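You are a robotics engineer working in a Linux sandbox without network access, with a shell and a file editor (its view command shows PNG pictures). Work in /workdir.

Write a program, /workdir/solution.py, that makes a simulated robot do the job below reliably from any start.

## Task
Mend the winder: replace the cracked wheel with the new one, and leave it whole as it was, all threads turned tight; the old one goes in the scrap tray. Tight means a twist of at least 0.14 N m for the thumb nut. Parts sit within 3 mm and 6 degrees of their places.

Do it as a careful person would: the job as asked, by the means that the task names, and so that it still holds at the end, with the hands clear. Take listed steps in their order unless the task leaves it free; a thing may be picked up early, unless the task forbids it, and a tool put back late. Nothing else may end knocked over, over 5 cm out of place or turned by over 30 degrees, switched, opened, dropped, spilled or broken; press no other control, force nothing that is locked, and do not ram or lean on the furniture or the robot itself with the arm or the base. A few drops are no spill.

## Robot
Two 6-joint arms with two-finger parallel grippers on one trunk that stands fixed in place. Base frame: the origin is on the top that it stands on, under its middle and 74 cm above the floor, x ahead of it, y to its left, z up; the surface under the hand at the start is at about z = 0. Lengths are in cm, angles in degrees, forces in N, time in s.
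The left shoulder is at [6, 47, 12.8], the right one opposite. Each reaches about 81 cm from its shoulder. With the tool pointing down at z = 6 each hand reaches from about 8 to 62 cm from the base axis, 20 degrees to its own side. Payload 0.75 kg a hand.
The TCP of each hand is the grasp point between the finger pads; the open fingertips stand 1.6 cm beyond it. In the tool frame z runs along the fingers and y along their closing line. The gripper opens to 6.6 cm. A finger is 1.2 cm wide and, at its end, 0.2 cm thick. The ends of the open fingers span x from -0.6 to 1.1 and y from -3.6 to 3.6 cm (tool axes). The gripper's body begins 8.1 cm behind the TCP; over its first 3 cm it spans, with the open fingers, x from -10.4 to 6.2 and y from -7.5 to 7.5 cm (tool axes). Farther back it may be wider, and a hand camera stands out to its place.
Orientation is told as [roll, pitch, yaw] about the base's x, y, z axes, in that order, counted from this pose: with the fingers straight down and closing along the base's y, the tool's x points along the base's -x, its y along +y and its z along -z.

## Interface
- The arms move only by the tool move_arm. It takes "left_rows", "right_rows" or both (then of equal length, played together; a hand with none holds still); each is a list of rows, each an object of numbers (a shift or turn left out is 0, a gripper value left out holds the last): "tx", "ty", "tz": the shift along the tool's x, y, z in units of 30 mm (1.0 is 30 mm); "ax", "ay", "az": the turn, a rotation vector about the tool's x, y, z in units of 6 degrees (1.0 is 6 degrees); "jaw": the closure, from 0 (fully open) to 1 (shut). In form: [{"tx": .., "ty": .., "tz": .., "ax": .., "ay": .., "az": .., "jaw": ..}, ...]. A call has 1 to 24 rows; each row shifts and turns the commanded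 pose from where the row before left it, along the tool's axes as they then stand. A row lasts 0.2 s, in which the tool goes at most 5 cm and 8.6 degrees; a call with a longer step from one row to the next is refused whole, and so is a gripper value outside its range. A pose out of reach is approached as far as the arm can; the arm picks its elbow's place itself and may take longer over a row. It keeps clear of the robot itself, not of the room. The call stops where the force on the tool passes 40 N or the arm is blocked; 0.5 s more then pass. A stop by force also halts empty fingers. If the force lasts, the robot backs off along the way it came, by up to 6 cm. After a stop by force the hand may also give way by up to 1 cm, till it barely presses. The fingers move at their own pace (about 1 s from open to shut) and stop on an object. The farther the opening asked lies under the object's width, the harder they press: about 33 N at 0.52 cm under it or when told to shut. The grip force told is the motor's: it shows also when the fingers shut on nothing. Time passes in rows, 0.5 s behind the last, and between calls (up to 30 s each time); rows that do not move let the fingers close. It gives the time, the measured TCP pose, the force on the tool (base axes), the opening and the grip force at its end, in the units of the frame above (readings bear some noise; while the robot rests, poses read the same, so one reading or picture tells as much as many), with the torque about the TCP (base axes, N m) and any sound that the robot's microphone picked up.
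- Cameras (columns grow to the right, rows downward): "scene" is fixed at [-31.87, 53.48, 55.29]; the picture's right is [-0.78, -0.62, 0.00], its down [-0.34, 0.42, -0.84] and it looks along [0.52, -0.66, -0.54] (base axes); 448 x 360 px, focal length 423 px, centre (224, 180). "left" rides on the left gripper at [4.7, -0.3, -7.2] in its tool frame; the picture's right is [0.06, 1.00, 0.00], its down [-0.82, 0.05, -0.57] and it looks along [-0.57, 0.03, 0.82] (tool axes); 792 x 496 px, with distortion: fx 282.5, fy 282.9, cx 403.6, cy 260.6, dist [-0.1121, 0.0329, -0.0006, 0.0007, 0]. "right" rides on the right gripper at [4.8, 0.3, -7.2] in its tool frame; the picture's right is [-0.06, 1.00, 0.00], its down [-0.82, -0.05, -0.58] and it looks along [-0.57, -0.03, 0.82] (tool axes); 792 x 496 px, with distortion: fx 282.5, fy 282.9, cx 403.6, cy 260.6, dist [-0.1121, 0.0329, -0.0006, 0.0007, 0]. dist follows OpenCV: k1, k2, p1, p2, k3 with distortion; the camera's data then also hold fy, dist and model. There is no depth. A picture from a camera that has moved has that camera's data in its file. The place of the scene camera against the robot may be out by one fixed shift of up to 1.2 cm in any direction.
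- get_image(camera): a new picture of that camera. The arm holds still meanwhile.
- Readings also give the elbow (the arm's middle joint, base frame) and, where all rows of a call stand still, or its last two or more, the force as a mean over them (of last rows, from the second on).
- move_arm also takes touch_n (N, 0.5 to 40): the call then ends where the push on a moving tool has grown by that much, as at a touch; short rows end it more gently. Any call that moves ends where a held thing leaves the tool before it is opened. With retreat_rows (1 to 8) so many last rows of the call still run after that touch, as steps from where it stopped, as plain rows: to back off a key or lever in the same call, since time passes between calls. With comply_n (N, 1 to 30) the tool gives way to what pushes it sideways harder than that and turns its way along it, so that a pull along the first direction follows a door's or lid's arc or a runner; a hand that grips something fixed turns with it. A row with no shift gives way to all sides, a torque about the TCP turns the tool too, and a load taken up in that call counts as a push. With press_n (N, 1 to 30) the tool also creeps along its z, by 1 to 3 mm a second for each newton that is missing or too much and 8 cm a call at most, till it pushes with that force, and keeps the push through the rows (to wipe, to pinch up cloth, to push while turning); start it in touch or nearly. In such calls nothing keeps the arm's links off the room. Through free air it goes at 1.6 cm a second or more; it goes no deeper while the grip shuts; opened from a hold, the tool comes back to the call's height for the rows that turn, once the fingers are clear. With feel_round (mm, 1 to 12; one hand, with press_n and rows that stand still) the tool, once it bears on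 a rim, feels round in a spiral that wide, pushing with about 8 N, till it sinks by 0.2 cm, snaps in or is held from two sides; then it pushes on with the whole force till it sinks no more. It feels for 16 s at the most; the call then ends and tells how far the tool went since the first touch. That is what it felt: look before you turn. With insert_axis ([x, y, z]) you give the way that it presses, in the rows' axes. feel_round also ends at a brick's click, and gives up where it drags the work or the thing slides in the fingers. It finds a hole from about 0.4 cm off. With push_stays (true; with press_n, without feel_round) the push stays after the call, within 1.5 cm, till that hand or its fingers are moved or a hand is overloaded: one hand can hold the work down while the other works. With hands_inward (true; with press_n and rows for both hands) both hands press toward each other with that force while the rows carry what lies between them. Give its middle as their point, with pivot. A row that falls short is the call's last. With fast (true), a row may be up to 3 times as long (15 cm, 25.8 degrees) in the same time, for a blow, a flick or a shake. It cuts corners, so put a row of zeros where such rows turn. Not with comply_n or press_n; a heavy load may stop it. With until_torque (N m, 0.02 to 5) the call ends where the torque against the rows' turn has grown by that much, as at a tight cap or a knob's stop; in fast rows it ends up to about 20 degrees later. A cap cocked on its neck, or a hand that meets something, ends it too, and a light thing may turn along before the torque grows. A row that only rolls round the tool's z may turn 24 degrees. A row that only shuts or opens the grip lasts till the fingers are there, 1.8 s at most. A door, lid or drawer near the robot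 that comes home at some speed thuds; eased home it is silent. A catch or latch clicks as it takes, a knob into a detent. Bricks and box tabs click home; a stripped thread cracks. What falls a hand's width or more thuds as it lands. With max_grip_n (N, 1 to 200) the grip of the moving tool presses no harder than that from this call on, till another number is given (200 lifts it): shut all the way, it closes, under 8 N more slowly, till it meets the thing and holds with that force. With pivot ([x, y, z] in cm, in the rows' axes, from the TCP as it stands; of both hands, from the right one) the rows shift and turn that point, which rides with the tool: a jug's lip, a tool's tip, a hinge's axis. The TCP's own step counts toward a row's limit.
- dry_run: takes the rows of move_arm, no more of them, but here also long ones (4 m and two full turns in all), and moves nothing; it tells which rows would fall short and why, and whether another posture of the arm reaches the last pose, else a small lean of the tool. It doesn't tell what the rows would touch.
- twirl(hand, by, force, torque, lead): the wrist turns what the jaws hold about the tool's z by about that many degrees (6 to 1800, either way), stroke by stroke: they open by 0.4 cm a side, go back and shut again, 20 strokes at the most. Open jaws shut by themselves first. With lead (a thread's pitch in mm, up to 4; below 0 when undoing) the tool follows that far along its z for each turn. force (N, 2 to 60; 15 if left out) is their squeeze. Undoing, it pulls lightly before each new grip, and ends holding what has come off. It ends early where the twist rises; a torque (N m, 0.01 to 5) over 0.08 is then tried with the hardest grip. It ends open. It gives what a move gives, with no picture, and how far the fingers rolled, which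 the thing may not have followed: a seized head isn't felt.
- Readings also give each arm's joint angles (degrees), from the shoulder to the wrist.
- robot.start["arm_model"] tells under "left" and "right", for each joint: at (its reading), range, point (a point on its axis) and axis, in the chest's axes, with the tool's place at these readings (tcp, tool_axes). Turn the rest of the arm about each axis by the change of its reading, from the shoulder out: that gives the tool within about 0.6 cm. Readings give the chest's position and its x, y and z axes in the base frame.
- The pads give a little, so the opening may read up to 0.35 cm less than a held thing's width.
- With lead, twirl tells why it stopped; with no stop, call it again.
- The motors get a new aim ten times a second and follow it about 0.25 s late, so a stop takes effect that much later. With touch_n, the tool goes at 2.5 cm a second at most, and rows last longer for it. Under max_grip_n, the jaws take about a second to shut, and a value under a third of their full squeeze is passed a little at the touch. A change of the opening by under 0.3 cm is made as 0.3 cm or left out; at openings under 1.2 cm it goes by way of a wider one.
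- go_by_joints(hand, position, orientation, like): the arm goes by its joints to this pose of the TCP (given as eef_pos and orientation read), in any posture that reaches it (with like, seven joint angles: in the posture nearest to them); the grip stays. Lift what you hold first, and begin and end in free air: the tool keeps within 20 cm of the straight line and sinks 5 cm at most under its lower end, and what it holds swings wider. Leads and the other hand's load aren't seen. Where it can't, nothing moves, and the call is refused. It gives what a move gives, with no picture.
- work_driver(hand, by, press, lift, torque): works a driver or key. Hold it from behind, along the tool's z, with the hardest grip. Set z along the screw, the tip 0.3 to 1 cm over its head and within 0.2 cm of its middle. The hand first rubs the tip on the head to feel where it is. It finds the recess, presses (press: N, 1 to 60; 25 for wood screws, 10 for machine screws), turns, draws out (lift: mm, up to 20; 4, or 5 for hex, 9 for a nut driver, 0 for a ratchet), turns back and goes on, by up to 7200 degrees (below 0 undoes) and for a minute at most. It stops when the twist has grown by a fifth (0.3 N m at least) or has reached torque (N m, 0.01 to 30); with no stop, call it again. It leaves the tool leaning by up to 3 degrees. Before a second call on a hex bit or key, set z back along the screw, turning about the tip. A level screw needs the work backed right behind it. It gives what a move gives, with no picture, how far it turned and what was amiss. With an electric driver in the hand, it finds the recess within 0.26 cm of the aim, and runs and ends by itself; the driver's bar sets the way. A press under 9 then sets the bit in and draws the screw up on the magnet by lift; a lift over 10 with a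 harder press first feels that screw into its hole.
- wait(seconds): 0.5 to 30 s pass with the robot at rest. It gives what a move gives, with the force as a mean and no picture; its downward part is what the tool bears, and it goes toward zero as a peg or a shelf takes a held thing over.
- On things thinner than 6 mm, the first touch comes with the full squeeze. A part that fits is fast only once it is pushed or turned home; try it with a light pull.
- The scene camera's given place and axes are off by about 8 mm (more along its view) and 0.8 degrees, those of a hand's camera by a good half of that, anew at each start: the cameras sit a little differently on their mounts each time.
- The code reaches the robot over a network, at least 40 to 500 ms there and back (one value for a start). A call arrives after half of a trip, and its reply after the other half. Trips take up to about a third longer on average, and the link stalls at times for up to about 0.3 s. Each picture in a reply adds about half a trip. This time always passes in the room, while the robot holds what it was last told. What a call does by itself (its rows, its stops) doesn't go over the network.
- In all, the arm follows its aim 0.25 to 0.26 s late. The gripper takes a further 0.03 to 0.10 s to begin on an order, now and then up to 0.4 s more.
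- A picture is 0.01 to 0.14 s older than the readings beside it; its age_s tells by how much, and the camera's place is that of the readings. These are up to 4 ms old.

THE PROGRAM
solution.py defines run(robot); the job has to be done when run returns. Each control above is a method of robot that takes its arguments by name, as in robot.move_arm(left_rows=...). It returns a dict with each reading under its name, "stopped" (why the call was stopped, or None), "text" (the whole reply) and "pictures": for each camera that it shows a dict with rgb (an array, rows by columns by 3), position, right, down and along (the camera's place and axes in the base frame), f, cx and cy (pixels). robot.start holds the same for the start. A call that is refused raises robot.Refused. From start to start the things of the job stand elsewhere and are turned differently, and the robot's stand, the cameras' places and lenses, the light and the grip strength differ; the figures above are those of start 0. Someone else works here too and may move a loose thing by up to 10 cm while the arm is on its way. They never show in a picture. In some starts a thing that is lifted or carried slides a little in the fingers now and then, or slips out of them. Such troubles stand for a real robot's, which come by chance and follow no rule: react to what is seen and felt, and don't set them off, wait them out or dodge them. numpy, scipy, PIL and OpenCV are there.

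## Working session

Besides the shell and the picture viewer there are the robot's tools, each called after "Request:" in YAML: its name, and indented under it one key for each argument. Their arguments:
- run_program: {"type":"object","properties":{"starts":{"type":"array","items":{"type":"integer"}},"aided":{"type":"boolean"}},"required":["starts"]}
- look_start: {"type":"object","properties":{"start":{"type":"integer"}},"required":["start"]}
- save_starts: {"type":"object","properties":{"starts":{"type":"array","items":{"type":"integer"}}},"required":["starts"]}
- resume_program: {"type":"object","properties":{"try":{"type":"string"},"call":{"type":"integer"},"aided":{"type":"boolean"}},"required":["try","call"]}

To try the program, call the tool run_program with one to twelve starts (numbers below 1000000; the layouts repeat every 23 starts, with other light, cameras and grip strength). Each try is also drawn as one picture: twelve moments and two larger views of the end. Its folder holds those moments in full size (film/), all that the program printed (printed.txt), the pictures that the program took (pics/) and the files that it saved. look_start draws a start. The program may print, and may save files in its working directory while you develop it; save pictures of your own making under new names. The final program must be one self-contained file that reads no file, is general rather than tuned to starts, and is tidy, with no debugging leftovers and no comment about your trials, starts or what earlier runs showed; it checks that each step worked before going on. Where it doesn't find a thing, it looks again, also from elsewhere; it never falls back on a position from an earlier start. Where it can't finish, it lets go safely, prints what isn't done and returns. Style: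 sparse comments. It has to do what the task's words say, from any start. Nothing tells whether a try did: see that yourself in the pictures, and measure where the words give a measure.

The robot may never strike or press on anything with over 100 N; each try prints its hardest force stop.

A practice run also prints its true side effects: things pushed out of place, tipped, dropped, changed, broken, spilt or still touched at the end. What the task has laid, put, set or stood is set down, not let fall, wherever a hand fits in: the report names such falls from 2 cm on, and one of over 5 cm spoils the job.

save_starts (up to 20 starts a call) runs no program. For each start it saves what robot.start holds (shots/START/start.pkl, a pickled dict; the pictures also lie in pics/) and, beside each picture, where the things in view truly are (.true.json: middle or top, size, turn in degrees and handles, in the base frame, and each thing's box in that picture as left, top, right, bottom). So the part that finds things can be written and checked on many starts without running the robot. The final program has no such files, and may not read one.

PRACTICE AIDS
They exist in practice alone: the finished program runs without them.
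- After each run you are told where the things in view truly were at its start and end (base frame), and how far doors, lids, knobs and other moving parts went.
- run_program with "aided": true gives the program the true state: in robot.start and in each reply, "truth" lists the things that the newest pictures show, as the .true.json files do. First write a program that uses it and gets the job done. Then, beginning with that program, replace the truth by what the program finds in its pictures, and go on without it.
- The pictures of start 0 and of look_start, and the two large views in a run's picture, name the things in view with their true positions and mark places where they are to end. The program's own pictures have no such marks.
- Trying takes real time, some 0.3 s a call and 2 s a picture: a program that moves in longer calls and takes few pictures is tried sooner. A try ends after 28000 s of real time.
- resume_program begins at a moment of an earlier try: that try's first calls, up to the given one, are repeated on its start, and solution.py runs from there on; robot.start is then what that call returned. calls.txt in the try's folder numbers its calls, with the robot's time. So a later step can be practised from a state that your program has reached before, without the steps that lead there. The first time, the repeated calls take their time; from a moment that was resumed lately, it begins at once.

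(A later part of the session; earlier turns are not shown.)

```bash
cd /workdir; grep -a -n 'torque' runs/044_start157/log.txt | tail -3 | cut -c1-220; n=$(grep -a -n '^  stroke ' runs/044_start157/log.txt | tail -3 | head -1 | cut -d: -f1); sed -n "$((n-3)),$((n+26))p" runs/044_start157/log.txt | cut -c1-170
```

```text
603:      [617] r [18.59 -1.26  8.46] [-0.1 -0.4 -7. ] F [-1.6 -4.6  0.3] Mz -0.33 op 2.73 14.0 stopped in row 19 (right hand): the torque grew by the amount asked; t
612:      [628] r [18.54 -1.24  8.39] [   0.1    0.2 -170.9] F [-2.3 -6.3 -3.2] Mz -0.38 op 2.67 30.8 stopped in row 3 (right hand): the torque grew by the amount asked; th
      [609] r [18.53 -1.27  8.44] [   0.2    0.  -160.4] F [-1.  -4.4 -3.3] Mz -0.11 op 3.84 0.1 
      [610] r [18.67 -1.2   8.51] [   0.     0.4 -160.3] F [1.3 4.6 0.2] Mz -0.01 op 2.73 14.0 
      [617] r [18.59 -1.26  8.46] [-0.1 -0.4 -7. ] F [-1.6 -4.6  0.3] Mz -0.33 op 2.73 14.0 stopped in row 19 (right hand): the torque grew by the amount asked; t
  stroke right 0.0 199.7 -80.3 15.0 0.88/58 done False turned -207 Mz -0.33
      [619] r [18.64 -1.24  8.45] [ 0.  -0.5 -6.8] F [1.9 2.1 0.4] Mz 0.04 op 3.81 0.1 
      [624] r [18.6  -1.18  8.45] [   0.     0.4 -159.7] F [-0.1  3.4  0.8] Mz -0.12 op 3.81 0.1 
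    look 86 right
   winder  0.93/105 True [ 18.51  -1.24 -79.21] [ 0.2 -0.  -0.2 -0.  -1.3 -1.8] TRUE [18.23 -1.36] -79.0
   refit  thumb nut 0.88/58 True w[ 0.   -0.01  6.38] [  0.    0.  149.8] TRUEw [-0.06 -0.02  6.3 ] yaw -122 tilt 0
      [626] r [18.56 -1.2   8.43] [   0.     0.3 -159.5] F [-0.2  2.1  2.7] Mz 0.0 op 3.81 0.1 
      [627] r [18.55 -1.23  8.41] [   0.1    0.2 -159.5] F [-0.1 -0.2  4.1] Mz -0.06 op 2.73 31.4 
      [628] r [18.54 -1.24  8.39] [   0.1    0.2 -170.9] F [-2.3 -6.3 -3.2] Mz -0.38 op 2.67 30.8 stopped in row 3 (right hand): the torque grew by the amount asked; th
  stroke right 0.0 199.7 169.7 200.0 0.88/58 done False turned -11 Mz -0.38
      [630] r [18.53 -1.24  8.4 ] [   0.1    0.2 -170.9] F [0.2 0.8 0.5] Mz -0.02 op 3.87 0.0 
      [631] r [18.54 -1.18  8.4 ] [  -0.1    0.2 -159.8] F [-0.4  2.4  0.8] Mz -0.1 op 3.87 0.0 
    look 87 right
   winder  0.93/114 True [ 18.51  -1.25 -79.22] [ 0.2  0.  -0.2 -0.  -1.2 -1.8] TRUE [18.23 -1.36] -79.0
   refit  thumb nut 0.87/58 True w[-0.   -0.    6.37] [  0.    0.  149.8] TRUEw [-0.06 -0.02  6.3 ] yaw -125 tilt 0
      [632] r [18.52 -1.26  8.37] [   0.2    0.1 -159.7] F [-0.6 -3.  -0.8] Mz -0.04 op 2.73 30.8 
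      [634] r [18.51 -1.23  8.36] [  0.    0.3 170.5] F [1.  2.2 1.3] Mz 0.27 op 2.7 30.6 
  stroke right 0.0 199.7 169.7 200.0 0.87/58 done True turned -29 Mz 0.27
      [635] r [18.4  -1.22  8.35] [  0.   -0.  170.3] F [ 0.8  1.7 -0.6] Mz 0.06 op 3.9 0.1 
      [636] r [18.37 -1.4  11.59] [  0.3  -0.  171.1] F [ 0.  -0.7 -5.3] Mz -0.07 op 3.9 0.0 
INSPECT cracked wheel t=636
FIND_WINDER right t=636
      [642] r [22.07 -1.42 23.47] [ 1.1 10.1  7.8] F [ -5.1 -12.2  -5.7] Mz 0.1 op 3.9 0.1 
      [643] r [22.24 -1.39 23.98] [-0.1 10.3  0.8] F [ -6.1 -14.   -7.6] Mz 0.06 op 3.9 0.1 
    look 88 right
   winder  0.99/197 True [ 18.48  -1.28 -79.25] [ 0.2 -0.  -0.1 -0.  -1.4 -1.5] TRUE [18.23 -1.36] -79.0
    look 89 right
```

Request:
run_program:
  starts: [200,201,202,203,204,205,206,207,208,209,210,216]

```text
start 200: the program ran to its end; ended at 902 s after 479 calls; force stops 0; side effects: none; picture: runs/048_start200/film.png
truly, at the start (base frame, cm): bobbin winder middle [16.6, -5.0, 3.8], turned -92.0 degrees; new wheel middle [26.2, -27.0, 2.4], turned 34.0 degrees; bearing bridge middle [16.7, -2.0, 4.1], turned -92.0 degrees; crank middle [16.7, -1.5, 7.2], turned -92.0 degrees; thumb nut middle [16.7, -2.0, 7.0], turned -92.0 degrees; cracked wheel middle [16.7, -2.0, 3.5], turned -92.0 degrees; scrap tray top [16.1, 22.2, 0.4], turned -125.0 degrees; winder leaflet middle [44.4, -8.0, 13.3], turned -94.0 degrees; spare wheel board middle [20.2, -25.3, 1.0], turned -100.0 degrees; scrap tray middle [16.1, 22.2, 1.3], turned -125.0 degrees
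truly, at the end (base frame, cm): bobbin winder middle [16.6, -5.0, 3.8], turned -92.0 degrees; new wheel middle [16.7, -2.0, 3.5], turned -150.0 degrees; bearing bridge middle [16.8, -2.0, 4.1], turned -92.0 degrees; crank middle [16.8, -1.5, 7.2], turned -92.0 degrees; thumb nut middle [16.7, -2.0, 7.0], turned -137.0 degrees; cracked wheel middle [16.1, 22.6, 2.1], turned -122.0 degrees; scrap tray top [16.1, 22.2, 0.4], turned -125.0 degrees; spare wheel board middle [20.2, -25.3, 1.0], turned -100.0 degrees; scrap tray middle [16.1, 22.2, 1.3], turned -125.0 degrees; winder leaflet middle [44.4, -8.0, 13.3], turned -94.0 degrees; folded teal t-shirt middle [30.6, 72.6, 3.0], turned -89.0 degrees
Trying again: the bearing bridge slipped out
Trying again: the bearing bridge slipped out
The winder is mended and the cracked wheel is in the scrap tray.

start 201: the program ran to its end; ended at 992 s after 484 calls; force stops 0; side effects: none; picture: runs/048_start201/film.png
truly, at the start (base frame, cm): bobbin winder middle [15.3, -1.5, 3.8], turned -75.0 degrees; new wheel middle [26.3, -33.9, 2.5], turned -132.0 degrees; bearing bridge middle [14.5, 1.4, 4.1], turned -75.0 degrees; crank middle [14.4, 1.9, 7.2], turned -75.0 degrees; thumb nut middle [14.5, 1.4, 7.0], turned -75.0 degrees; cracked wheel middle [14.5, 1.4, 3.5], turned -75.0 degrees; scrap tray top [19.2, 19.4, 0.4], turned -105.0 degrees; winder leaflet middle [44.5, -0.2, 13.3], turned -99.0 degrees; spare wheel board middle [21.8, -32.7, 1.0], turned -75.0 degrees; scrap tray middle [19.2, 19.4, 1.3], turned -105.0 degrees
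truly, at the end (base frame, cm): bobbin winder middle [15.3, -1.4, 3.8], turned -75.0 degrees; new wheel middle [14.5, 1.5, 3.5], turned -137.0 degrees; bearing bridge middle [14.5, 1.5, 4.1], turned -75.0 degrees; crank middle [14.4, 2.0, 7.2], turned -74.0 degrees; thumb nut middle [14.5, 1.5, 7.0], turned -73.0 degrees; cracked wheel middle [18.8, 19.7, 2.1], turned -79.0 degrees; scrap tray top [19.2, 19.4, 0.4], turned -105.0 degrees; spare wheel board middle [21.8, -32.7, 1.0], turned -75.0 degrees; scrap tray middle [19.2, 19.4, 1.3], turned -105.0 degrees; winder leaflet middle [44.5, -0.2, 13.3], turned -99.0 degrees; folded teal t-shirt middle [30.6, 72.6, 3.0], turned -89.0 degrees; folded teal t-shirt middle [31.2, 73.1, 1.0], turned -91.0 degrees
The winder is mended and the cracked wheel is in the scrap tray.

start 202: the program ran to its end; ended at 1061 s after 599 calls; force stops 0; side effects: none; picture: runs/048_start202/film.png
truly, at the start (base frame, cm): bobbin winder middle [18.0, -3.1, 3.8], turned -41.0 degrees; new wheel middle [19.4, -27.1, 2.5], turned -50.0 degrees; bearing bridge middle [15.7, -1.2, 4.1], turned -41.0 degrees; crank middle [15.3, -0.8, 7.2], turned -41.0 degrees; thumb nut middle [15.7, -1.2, 7.0], turned -41.0 degrees; cracked wheel middle [15.7, -1.2, 3.5], turned -41.0 degrees; scrap tray top [20.4, 18.7, 0.4], turned -82.0 degrees; winder leaflet middle [43.9, -3.2, 13.3], turned -89.0 degrees; spare wheel board middle [23.8, -23.8, 1.0], turned -64.0 degrees; scrap tray middle [20.4, 18.7, 1.3], turned -82.0 degrees
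truly, at the end (base frame, cm): bobbin winder middle [17.9, -3.3, 3.8], turned -40.0 degrees; new wheel middle [15.6, -1.3, 3.5], turned -51.0 degrees; bearing bridge middle [15.6, -1.3, 4.1], turned -40.0 degrees; crank middle [15.2, -0.9, 7.2], turned -41.0 degrees; thumb nut middle [15.6, -1.3, 7.0], turned -76.0 degrees; cracked wheel middle [20.3, 18.5, 2.1], turned -53.0 degrees; scrap tray top [20.4, 18.7, 0.4], turned -82.0 degrees; spare wheel board middle [23.8, -23.8, 1.0], turned -64.0 degrees; scrap tray middle [20.4, 18.7, 1.3], turned -82.0 degrees; winder leaflet middle [43.9, -3.2, 13.3], turned -89.0 degrees; folded teal t-shirt middle [30.6, 72.6, 3.0], turned -89.0 degrees; folded teal t-shirt middle [31.2, 73.2, 1.0], turned -91.0 degrees
The winder is mended and the cracked wheel is in the scrap tray.

start 203: the program ran to its end; ended at 703 s after 414 calls; force stops 0; side effects: none; picture: runs/048_start203/film.png
truly, at the start (base frame, cm): bobbin winder middle [18.8, -4.2, 3.8], turned -80.0 degrees; new wheel middle [19.9, -27.0, 2.5], turned -56.0 degrees; bearing bridge middle [18.3, -1.3, 4.1], turned -80.0 degrees; crank middle [18.2, -0.8, 7.2], turned -80.0 degrees; thumb nut middle [18.3, -1.3, 7.0], turned -80.0 degrees; cracked wheel middle [18.3, -1.3, 3.5], turned -80.0 degrees; scrap tray top [11.5, 15.8, 0.4], turned -91.0 degrees; winder leaflet middle [40.8, 5.3, 13.3], turned -84.0 degrees; spare wheel board middle [15.5, -25.3, 1.0], turned -70.0 degrees; scrap tray middle [11.5, 15.8, 1.3], turned -91.0 degrees
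truly, at the end (base frame, cm): bobbin winder middle [18.8, -4.3, 3.8], turned -80.0 degrees; new wheel middle [18.3, -1.3, 3.5], turned -55.0 degrees; bearing bridge middle [18.3, -1.3, 4.1], turned -80.0 degrees; crank middle [18.2, -0.8, 7.2], turned -79.0 degrees; thumb nut middle [18.3, -1.3, 7.0], turned 145.0 degrees; cracked wheel middle [11.4, 16.0, 2.1], turned -112.0 degrees; scrap tray top [11.5, 15.8, 0.4], turned -91.0 degrees; spare wheel board middle [15.5, -25.3, 1.0], turned -70.0 degrees; scrap tray middle [11.5, 15.8, 1.3], turned -91.0 degrees; winder leaflet middle [40.8, 5.3, 13.3], turned -84.0 degrees
Trying again: the fingers met something over the bearing bridge
The winder is mended and the cracked wheel is in the scrap tray.

start 204: the program ran to its end; ended at 984 s after 561 calls; force stops 0; side effects: none; picture: runs/048_start204/film.png
truly, at the start (base frame, cm): bobbin winder middle [15.7, -3.1, 3.8], turned -68.0 degrees; new wheel middle [13.7, -31.9, 2.5], turned 44.0 degrees; bearing bridge middle [14.6, -0.3, 4.1], turned -68.0 degrees; crank middle [14.4, 0.2, 7.2], turned -68.0 degrees; thumb nut middle [14.6, -0.3, 7.0], turned -68.0 degrees; cracked wheel middle [14.6, -0.3, 3.5], turned -68.0 degrees; scrap tray top [12.3, 22.4, 0.4], turned -108.0 degrees; winder leaflet middle [40.8, -2.2, 13.3], turned -81.0 degrees; spare wheel board middle [17.2, -25.7, 1.0], turned -72.0 degrees; scrap tray middle [12.3, 22.4, 1.3], turned -108.0 degrees
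truly, at the end (base frame, cm): bobbin winder middle [15.5, -1.9, 3.8], turned -70.0 degrees; new wheel middle [14.4, 0.9, 3.5], turned 34.0 degrees; bearing bridge middle [14.3, 0.9, 4.1], turned -70.0 degrees; crank middle [14.2, 1.3, 7.2], turned -69.0 degrees; thumb nut middle [14.4, 0.9, 7.0], turned -137.0 degrees; cracked wheel middle [12.2, 23.4, 2.1], turned -90.0 degrees; scrap tray top [12.3, 22.4, 0.4], turned -108.0 degrees; spare wheel board middle [17.2, -25.7, 1.0], turned -72.0 degrees; scrap tray middle [12.3, 22.4, 1.3], turned -108.0 degrees; winder leaflet middle [40.8, -2.2, 13.3], turned -81.0 degrees; folded teal t-shirt middle [30.6, 72.6, 3.0], turned -89.0 degrees; folded teal t-shirt middle [31.2, 73.2, 1.0], turned -91.0 degrees
The winder is mended and the cracked wheel is in the scrap tray.

start 205: the program ran to its end; ended at 984 s after 508 calls; force stops 0; side effects: none; picture: runs/048_start205/film.png
truly, at the start (base frame, cm): bobbin winder middle [18.5, -0.7, 3.8], turned -81.0 degrees; new wheel middle [20.7, -22.4, 2.3], turned -164.0 degrees; bearing bridge middle [18.0, 2.3, 4.1], turned -81.0 degrees; crank middle [17.9, 2.8, 7.2], turned -81.0 degrees; thumb nut middle [18.0, 2.3, 7.0], turned -81.0 degrees; cracked wheel middle [18.0, 2.3, 3.5], turned -81.0 degrees; scrap tray top [15.1, 27.2, 0.4], turned -101.0 degrees; winder leaflet middle [38.9, 2.1, 13.3], turned -87.0 degrees; scrap tray middle [15.1, 27.2, 1.3], turned -101.0 degrees; spare wheel board middle [13.7, -24.3, 1.0], turned -64.0 degrees
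truly, at the end (base frame, cm): bobbin winder middle [18.5, -0.7, 3.8], turned -81.0 degrees; new wheel middle [18.0, 2.3, 3.5], turned 175.0 degrees; bearing bridge middle [17.9, 2.3, 4.1], turned -81.0 degrees; crank middle [17.9, 2.8, 7.2], turned -81.0 degrees; thumb nut middle [18.0, 2.3, 7.0], turned 101.0 degrees; cracked wheel middle [15.2, 27.3, 2.1], turned -77.0 degrees; scrap tray top [15.1, 27.2, 0.4], turned -101.0 degrees; scrap tray middle [15.1, 27.2, 1.3], turned -101.0 degrees; spare wheel board middle [13.7, -24.3, 1.0], turned -64.0 degrees; winder leaflet middle [38.9, 2.1, 13.3], turned -87.0 degrees
Trying again: the bearing bridge slipped out
Trying again: the thumb nut is not where it was
The winder is mended and the cracked wheel is in the scrap tray.

start 206: the program ran to its end; ended at 1173 s after 580 calls; force stops 0; side effects: none; picture: runs/048_start206/film.png
truly, at the start (base frame, cm): bobbin winder middle [16.6, -4.2, 3.8], turned -58.0 degrees; new wheel middle [24.6, -27.5, 2.5], turned -15.0 degrees; bearing bridge middle [15.0, -1.7, 4.1], turned -58.0 degrees; crank middle [14.7, -1.2, 7.2], turned -58.0 degrees; thumb nut middle [15.0, -1.7, 7.0], turned -58.0 degrees; cracked wheel middle [15.0, -1.7, 3.5], turned -58.0 degrees; scrap tray top [14.5, 16.8, 0.4], turned -83.0 degrees; winder leaflet middle [46.0, -2.0, 13.3], turned -98.0 degrees; scrap tray middle [14.5, 16.8, 1.3], turned -83.0 degrees; spare wheel board middle [19.8, -26.0, 1.0], turned -102.0 degrees
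truly, at the end (base frame, cm): bobbin winder middle [16.5, -3.8, 3.8], turned -59.0 degrees; new wheel middle [14.9, -1.3, 3.5], turned -6.0 degrees; bearing bridge middle [15.0, -1.2, 4.1], turned -59.0 degrees; crank middle [14.7, -0.8, 7.2], turned -58.0 degrees; thumb nut middle [14.9, -1.2, 7.0], turned -103.0 degrees; cracked wheel middle [14.3, 16.8, 2.1], turned -73.0 degrees; scrap tray top [14.5, 16.8, 0.4], turned -83.0 degrees; spare wheel board middle [19.8, -26.0, 1.0], turned -102.0 degrees; scrap tray middle [14.5, 16.8, 1.3], turned -83.0 degrees; winder leaflet middle [46.0, -2.0, 13.3], turned -98.0 degrees; folded teal t-shirt middle [30.6, 72.6, 3.0], turned -89.0 degrees; folded teal t-shirt middle [31.2, 73.2, 1.0], turned -91.0 degrees
The winder is mended and the cracked wheel is in the scrap tray.

start 207: the program ran to its end; ended at 717 s after 439 calls; force stops 0; side effects: none; picture: runs/048_start207/film.png
truly, at the start (base frame, cm): bobbin winder middle [18.2, -2.5, 3.8], turned -94.0 degrees; new wheel middle [18.9, -24.3, 2.5], turned -16.0 degrees; bearing bridge middle [18.4, 0.5, 4.1], turned -94.0 degrees; crank middle [18.4, 1.0, 7.2], turned -94.0 degrees; thumb nut middle [18.4, 0.5, 7.0], turned -94.0 degrees; cracked wheel middle [18.4, 0.5, 3.5], turned -94.0 degrees; scrap tray top [14.7, 21.3, 0.4], turned -63.0 degrees; winder leaflet middle [39.1, -4.1, 13.3], turned -97.0 degrees; scrap tray middle [14.7, 21.3, 1.3], turned -63.0 degrees; spare wheel board middle [14.9, -21.3, 1.0], turned -107.0 degrees
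truly, at the end (base frame, cm): bobbin winder middle [18.2, -2.4, 3.8], turned -94.0 degrees; new wheel middle [18.4, 0.5, 3.5], turned -117.0 degrees; bearing bridge middle [18.3, 0.6, 4.1], turned -93.0 degrees; crank middle [18.4, 1.1, 7.2], turned -94.0 degrees; thumb nut middle [18.4, 0.5, 7.0], turned -4.0 degrees; cracked wheel middle [14.7, 21.9, 2.1], turned -90.0 degrees; scrap tray top [14.7, 21.3, 0.4], turned -63.0 degrees; scrap tray middle [14.7, 21.3, 1.3], turned -63.0 degrees; spare wheel board middle [14.8, -21.3, 1.0], turned -107.0 degrees; winder leaflet middle [39.1, -4.1, 13.3], turned -97.0 degrees
Trying again: the thumb nut slipped out
Trying again: the new wheel slipped out
Trying again: the new wheel slipped out
The winder is mended and the cracked wheel is in the scrap tray.

start 208: the program ran to its end; ended at 899 s after 481 calls; force stops 0; side effects: none; picture: runs/048_start208/film.png
truly, at the start (base frame, cm): bobbin winder middle [14.8, 2.6, 3.8], turned -101.0 degrees; new wheel middle [18.9, -15.8, 2.5], turned 39.0 degrees; bearing bridge middle [15.4, 5.5, 4.1], turned -101.0 degrees; crank middle [15.5, 6.0, 7.2], turned -101.0 degrees; thumb nut middle [15.4, 5.5, 7.0], turned -101.0 degrees; cracked wheel middle [15.4, 5.5, 3.5], turned -101.0 degrees; scrap tray top [15.4, 24.7, 0.4], turned -91.0 degrees; winder leaflet middle [39.0, -0.7, 13.3], turned -93.0 degrees; spare wheel board middle [13.1, -19.2, 1.0], turned -99.0 degrees; scrap tray middle [15.4, 24.7, 1.3], turned -91.0 degrees
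truly, at the end (base frame, cm): bobbin winder middle [14.7, 3.2, 3.8], turned -100.0 degrees; new wheel middle [15.2, 6.2, 3.5], turned 48.0 degrees; bearing bridge middle [15.2, 6.2, 4.1], turned -100.0 degrees; crank middle [15.3, 6.7, 7.2], turned -100.0 degrees; thumb nut middle [15.2, 6.1, 7.0], turned -164.0 degrees; cracked wheel middle [15.2, 24.8, 2.1], turned -100.0 degrees; scrap tray top [15.4, 24.7, 0.4], turned -91.0 degrees; scrap tray middle [15.4, 24.7, 1.3], turned -91.0 degrees; spare wheel board middle [13.1, -19.2, 1.0], turned -99.0 degrees; winder leaflet middle [39.0, -0.7, 13.3], turned -93.0 degrees
The winder is mended and the cracked wheel is in the scrap tray.

start 209: the program ran to its end; ended at 652 s after 407 calls; force stops 0; side effects: none; picture: runs/048_start209/film.png
truly, at the start (base frame, cm): bobbin winder middle [18.5, -1.8, 3.8], turned -108.0 degrees; new wheel middle [13.3, -30.4, 2.5], turned 159.0 degrees; bearing bridge middle [19.4, 1.1, 4.1], turned -108.0 degrees; crank middle [19.6, 1.6, 7.2], turned -108.0 degrees; thumb nut middle [19.4, 1.1, 7.0], turned -108.0 degrees; cracked wheel middle [19.4, 1.1, 3.5], turned -108.0 degrees; scrap tray top [17.1, 20.5, 0.4], turned -106.0 degrees; winder leaflet middle [42.8, -3.5, 13.3], turned -90.0 degrees; spare wheel board middle [18.5, -31.2, 1.0], turned -106.0 degrees; scrap tray middle [17.1, 20.5, 1.3], turned -106.0 degrees
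truly, at the end (base frame, cm): bobbin winder middle [18.5, -1.8, 3.8], turned -108.0 degrees; new wheel middle [19.4, 1.1, 3.5], turned 140.0 degrees; bearing bridge middle [19.4, 1.2, 4.1], turned -108.0 degrees; crank middle [19.6, 1.6, 7.2], turned -108.0 degrees; thumb nut middle [19.4, 1.1, 7.0], turned -56.0 degrees; cracked wheel middle [17.2, 20.8, 2.1], turned -110.0 degrees; scrap tray top [17.1, 20.5, 0.4], turned -106.0 degrees; spare wheel board middle [18.5, -31.2, 1.0], turned -106.0 degrees; scrap tray middle [17.1, 20.5, 1.3], turned -106.0 degrees; winder leaflet middle [42.8, -3.5, 13.3], turned -90.0 degrees; folded teal t-shirt middle [30.6, 72.6, 3.0], turned -89.0 degrees
The winder is mended and the cracked wheel is in the scrap tray.

start 210: the program ran to its end; ended at 640 s after 398 calls; force stops 0; side effects: none; picture: runs/048_start210/film.png
truly, at the start (base frame, cm): bobbin winder middle [17.9, -1.6, 3.8], turned -126.0 degrees; new wheel middle [16.5, -33.0, 2.4], turned -142.0 degrees; bearing bridge middle [19.7, 0.8, 4.1], turned -126.0 degrees; crank middle [20.0, 1.2, 7.2], turned -126.0 degrees; thumb nut middle [19.7, 0.8, 7.0], turned -126.0 degrees; cracked wheel middle [19.7, 0.8, 3.5], turned -126.0 degrees; scrap tray top [21.9, 21.5, 0.4], turned -116.0 degrees; winder leaflet middle [46.3, -6.7, 13.3], turned -82.0 degrees; spare wheel board middle [20.1, -26.0, 1.0], turned -75.0 degrees; scrap tray middle [21.9, 21.5, 1.3], turned -116.0 degrees
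truly, at the end (base frame, cm): bobbin winder middle [17.9, -1.6, 3.8], turned -126.0 degrees; new wheel middle [19.7, 0.8, 3.5], turned -180.0 degrees; bearing bridge middle [19.7, 0.9, 4.1], turned -126.0 degrees; crank middle [20.0, 1.2, 7.2], turned -126.0 degrees; thumb nut middle [19.7, 0.9, 7.0], turned -74.0 degrees; cracked wheel middle [22.2, 22.0, 2.1], turned -128.0 degrees; scrap tray top [21.9, 21.5, 0.4], turned -116.0 degrees; spare wheel board middle [20.2, -26.0, 1.0], turned -75.0 degrees; scrap tray middle [21.9, 21.5, 1.3], turned -116.0 degrees; winder leaflet middle [46.3, -6.7, 13.3], turned -82.0 degrees; folded teal t-shirt middle [30.6, 72.6, 3.0], turned -89.0 degrees; folded teal t-shirt middle [31.2, 73.2, 1.0], turned -91.0 degrees
Trying again: the bearing bridge slipped out
The winder is mended and the cracked wheel is in the scrap tray.

start 216: the program ran to its end; ended at 939 s after 494 calls; force stops 0; side effects: none; picture: runs/048_start216/film.png
truly, at the start (base frame, cm): bobbin winder middle [15.2, -2.6, 3.8], turned 105.0 degrees; new wheel middle [0.2, 26.0, 2.4], turned -1.0 degrees; bearing bridge middle [16.0, -5.5, 4.1], turned 105.0 degrees; crank middle [16.1, -6.0, 7.2], turned 105.0 degrees; thumb nut middle [16.0, -5.5, 7.0], turned 105.0 degrees; cracked wheel middle [16.0, -5.5, 3.5], turned 105.0 degrees; scrap tray top [6.1, -24.5, 0.4], turned 71.0 degrees; spare wheel board middle [6.0, 20.8, 1.0], turned 84.0 degrees; scrap tray middle [6.1, -24.5, 1.3], turned 71.0 degrees
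truly, at the end (base frame, cm): bobbin winder middle [15.2, -2.6, 3.8], turned 105.0 degrees; new wheel middle [16.0, -5.5, 3.5], turned 155.0 degrees; bearing bridge middle [15.9, -5.5, 4.1], turned 105.0 degrees; crank middle [16.1, -6.0, 7.2], turned 105.0 degrees; thumb nut middle [15.9, -5.5, 7.0], turned 83.0 degrees; cracked wheel middle [6.0, -24.6, 2.1], turned 100.0 degrees; scrap tray middle [6.1, -24.5, 1.3], turned 71.0 degrees; spare wheel board middle [6.0, 20.8, 1.0], turned 84.0 degrees
The winder is mended and the cracked wheel is in the scrap tray.
```

```bash
cd /workdir; ls runs/048_start200/pics | tail -9; python - <<'EOF'
import glob, cv2, numpy as np
tiles = []
for run in ['047_start190', '047_start196', '048_start200', '048_start205', '048_start207', '048_start210']:
    files = sorted(f for f in glob.glob(f'runs/{run}/pics/*') if f.endswith(('png', 'jpg')) and 'scene' not in f)
    im = cv2.imread(files[-3])
    hsv = cv2.cvtColor(im, cv2.COLOR_BGR2HSV)
    m = ((hsv[..., 0] > 60) & (hsv[..., 0] < 95) & (hsv[..., 1] > 70) & (hsv[..., 2] > 40)).astype(np.uint8)
    n, lab, st, cen = cv2.connectedComponentsWithStats(cv2.morphologyEx(m, cv2.MORPH_CLOSE, np.ones((25, 25))))
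    k = 1 + st[1:, 4].argmax(); x, y = st[k, 0] + st[k, 2] // 2, st[k, 1] + st[k, 3] // 2
    t = cv2.resize(cv2.getRectSubPix(im, (230, 200), (float(x), float(y))), None, fx=2, fy=2, interpolation=cv2.INTER_CUBIC)
    cv2.putText(t, run[-3:], (5, 25), 0, 0.9, (0, 255, 255), 2); tiles.append(t)
cv2.imwrite('pics/ends.png', np.vstack([np.hstack(tiles[:3]), np.hstack(tiles[3:])]))
EOF
md5sum solution.py final_v1.py; grep -n '#' solution.py
```

```text
511_right.png
520_right.json
520_right.png
521_right.json
521_right.png
525_left.json
525_left.png
526_left.json
526_left.png
1469904cdb70cfb7839ab37b387a291a  solution.py
1469904cdb70cfb7839ab37b387a291a  final_v1.py
69:# ---------------------------------------------------------------- edge models
71:# Expected change of log colour on crossing an edge outward; ANY takes either sign.
370:# ---------------------------------------------------------------- the things
509:# ---------------------------------------------------------------- the arms
706:# ---------------------------------------------------------------- the site
861:# ---------------------------------------------------------------- planning
1048:# ---------------------------------------------------------------- finding things
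1153:        if arm.held.handle.roll:  # a finger hides it then
1167:# ---------------------------------------------------------------- the job
1201:    # ---- moving about
1241:    # ---- looking
1319:    # ---- picking and placing
1487:    # ---- the nut
1594:            # After a stop on torque the hand springs back a little, so the last stroke runs through.
1602:    # ---- the steps
```

View /workdir/pics/ends.png

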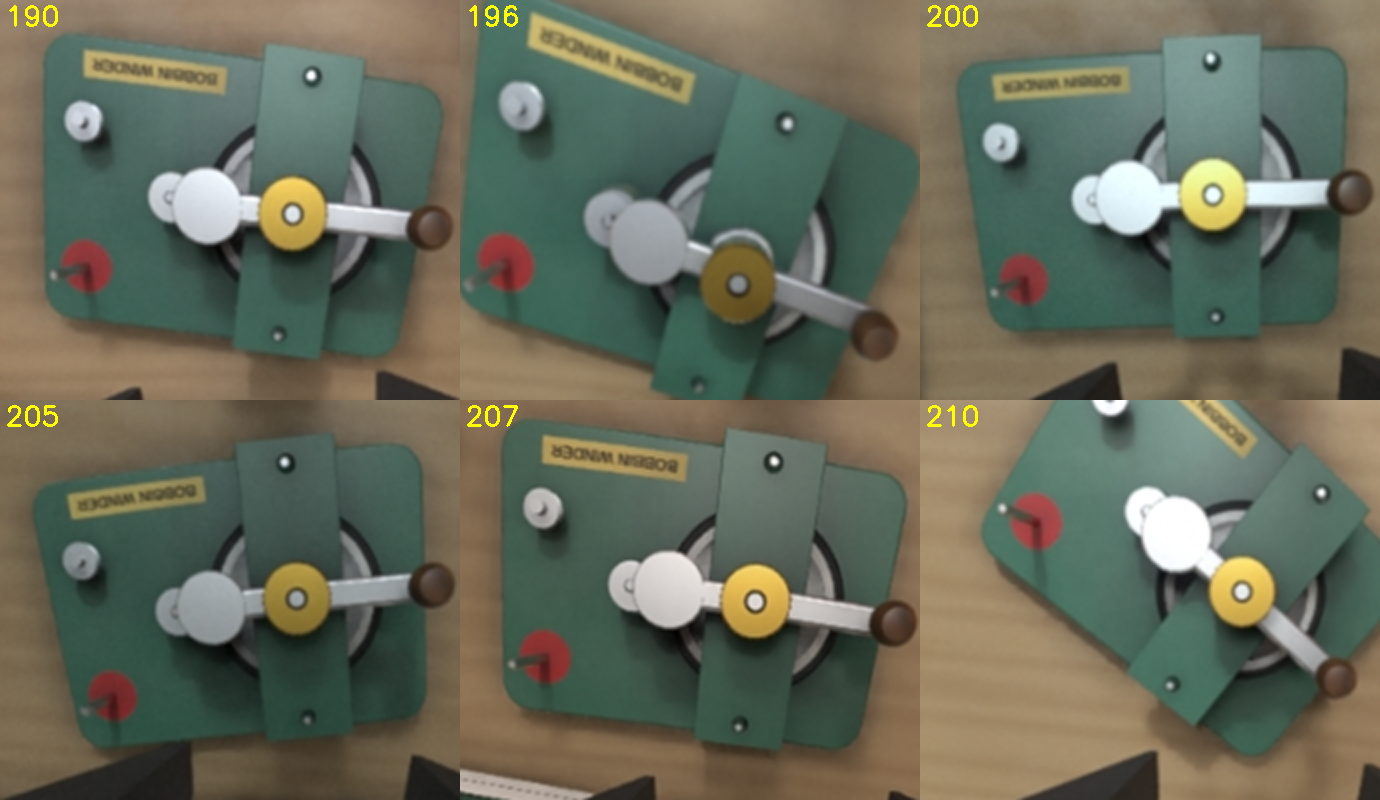

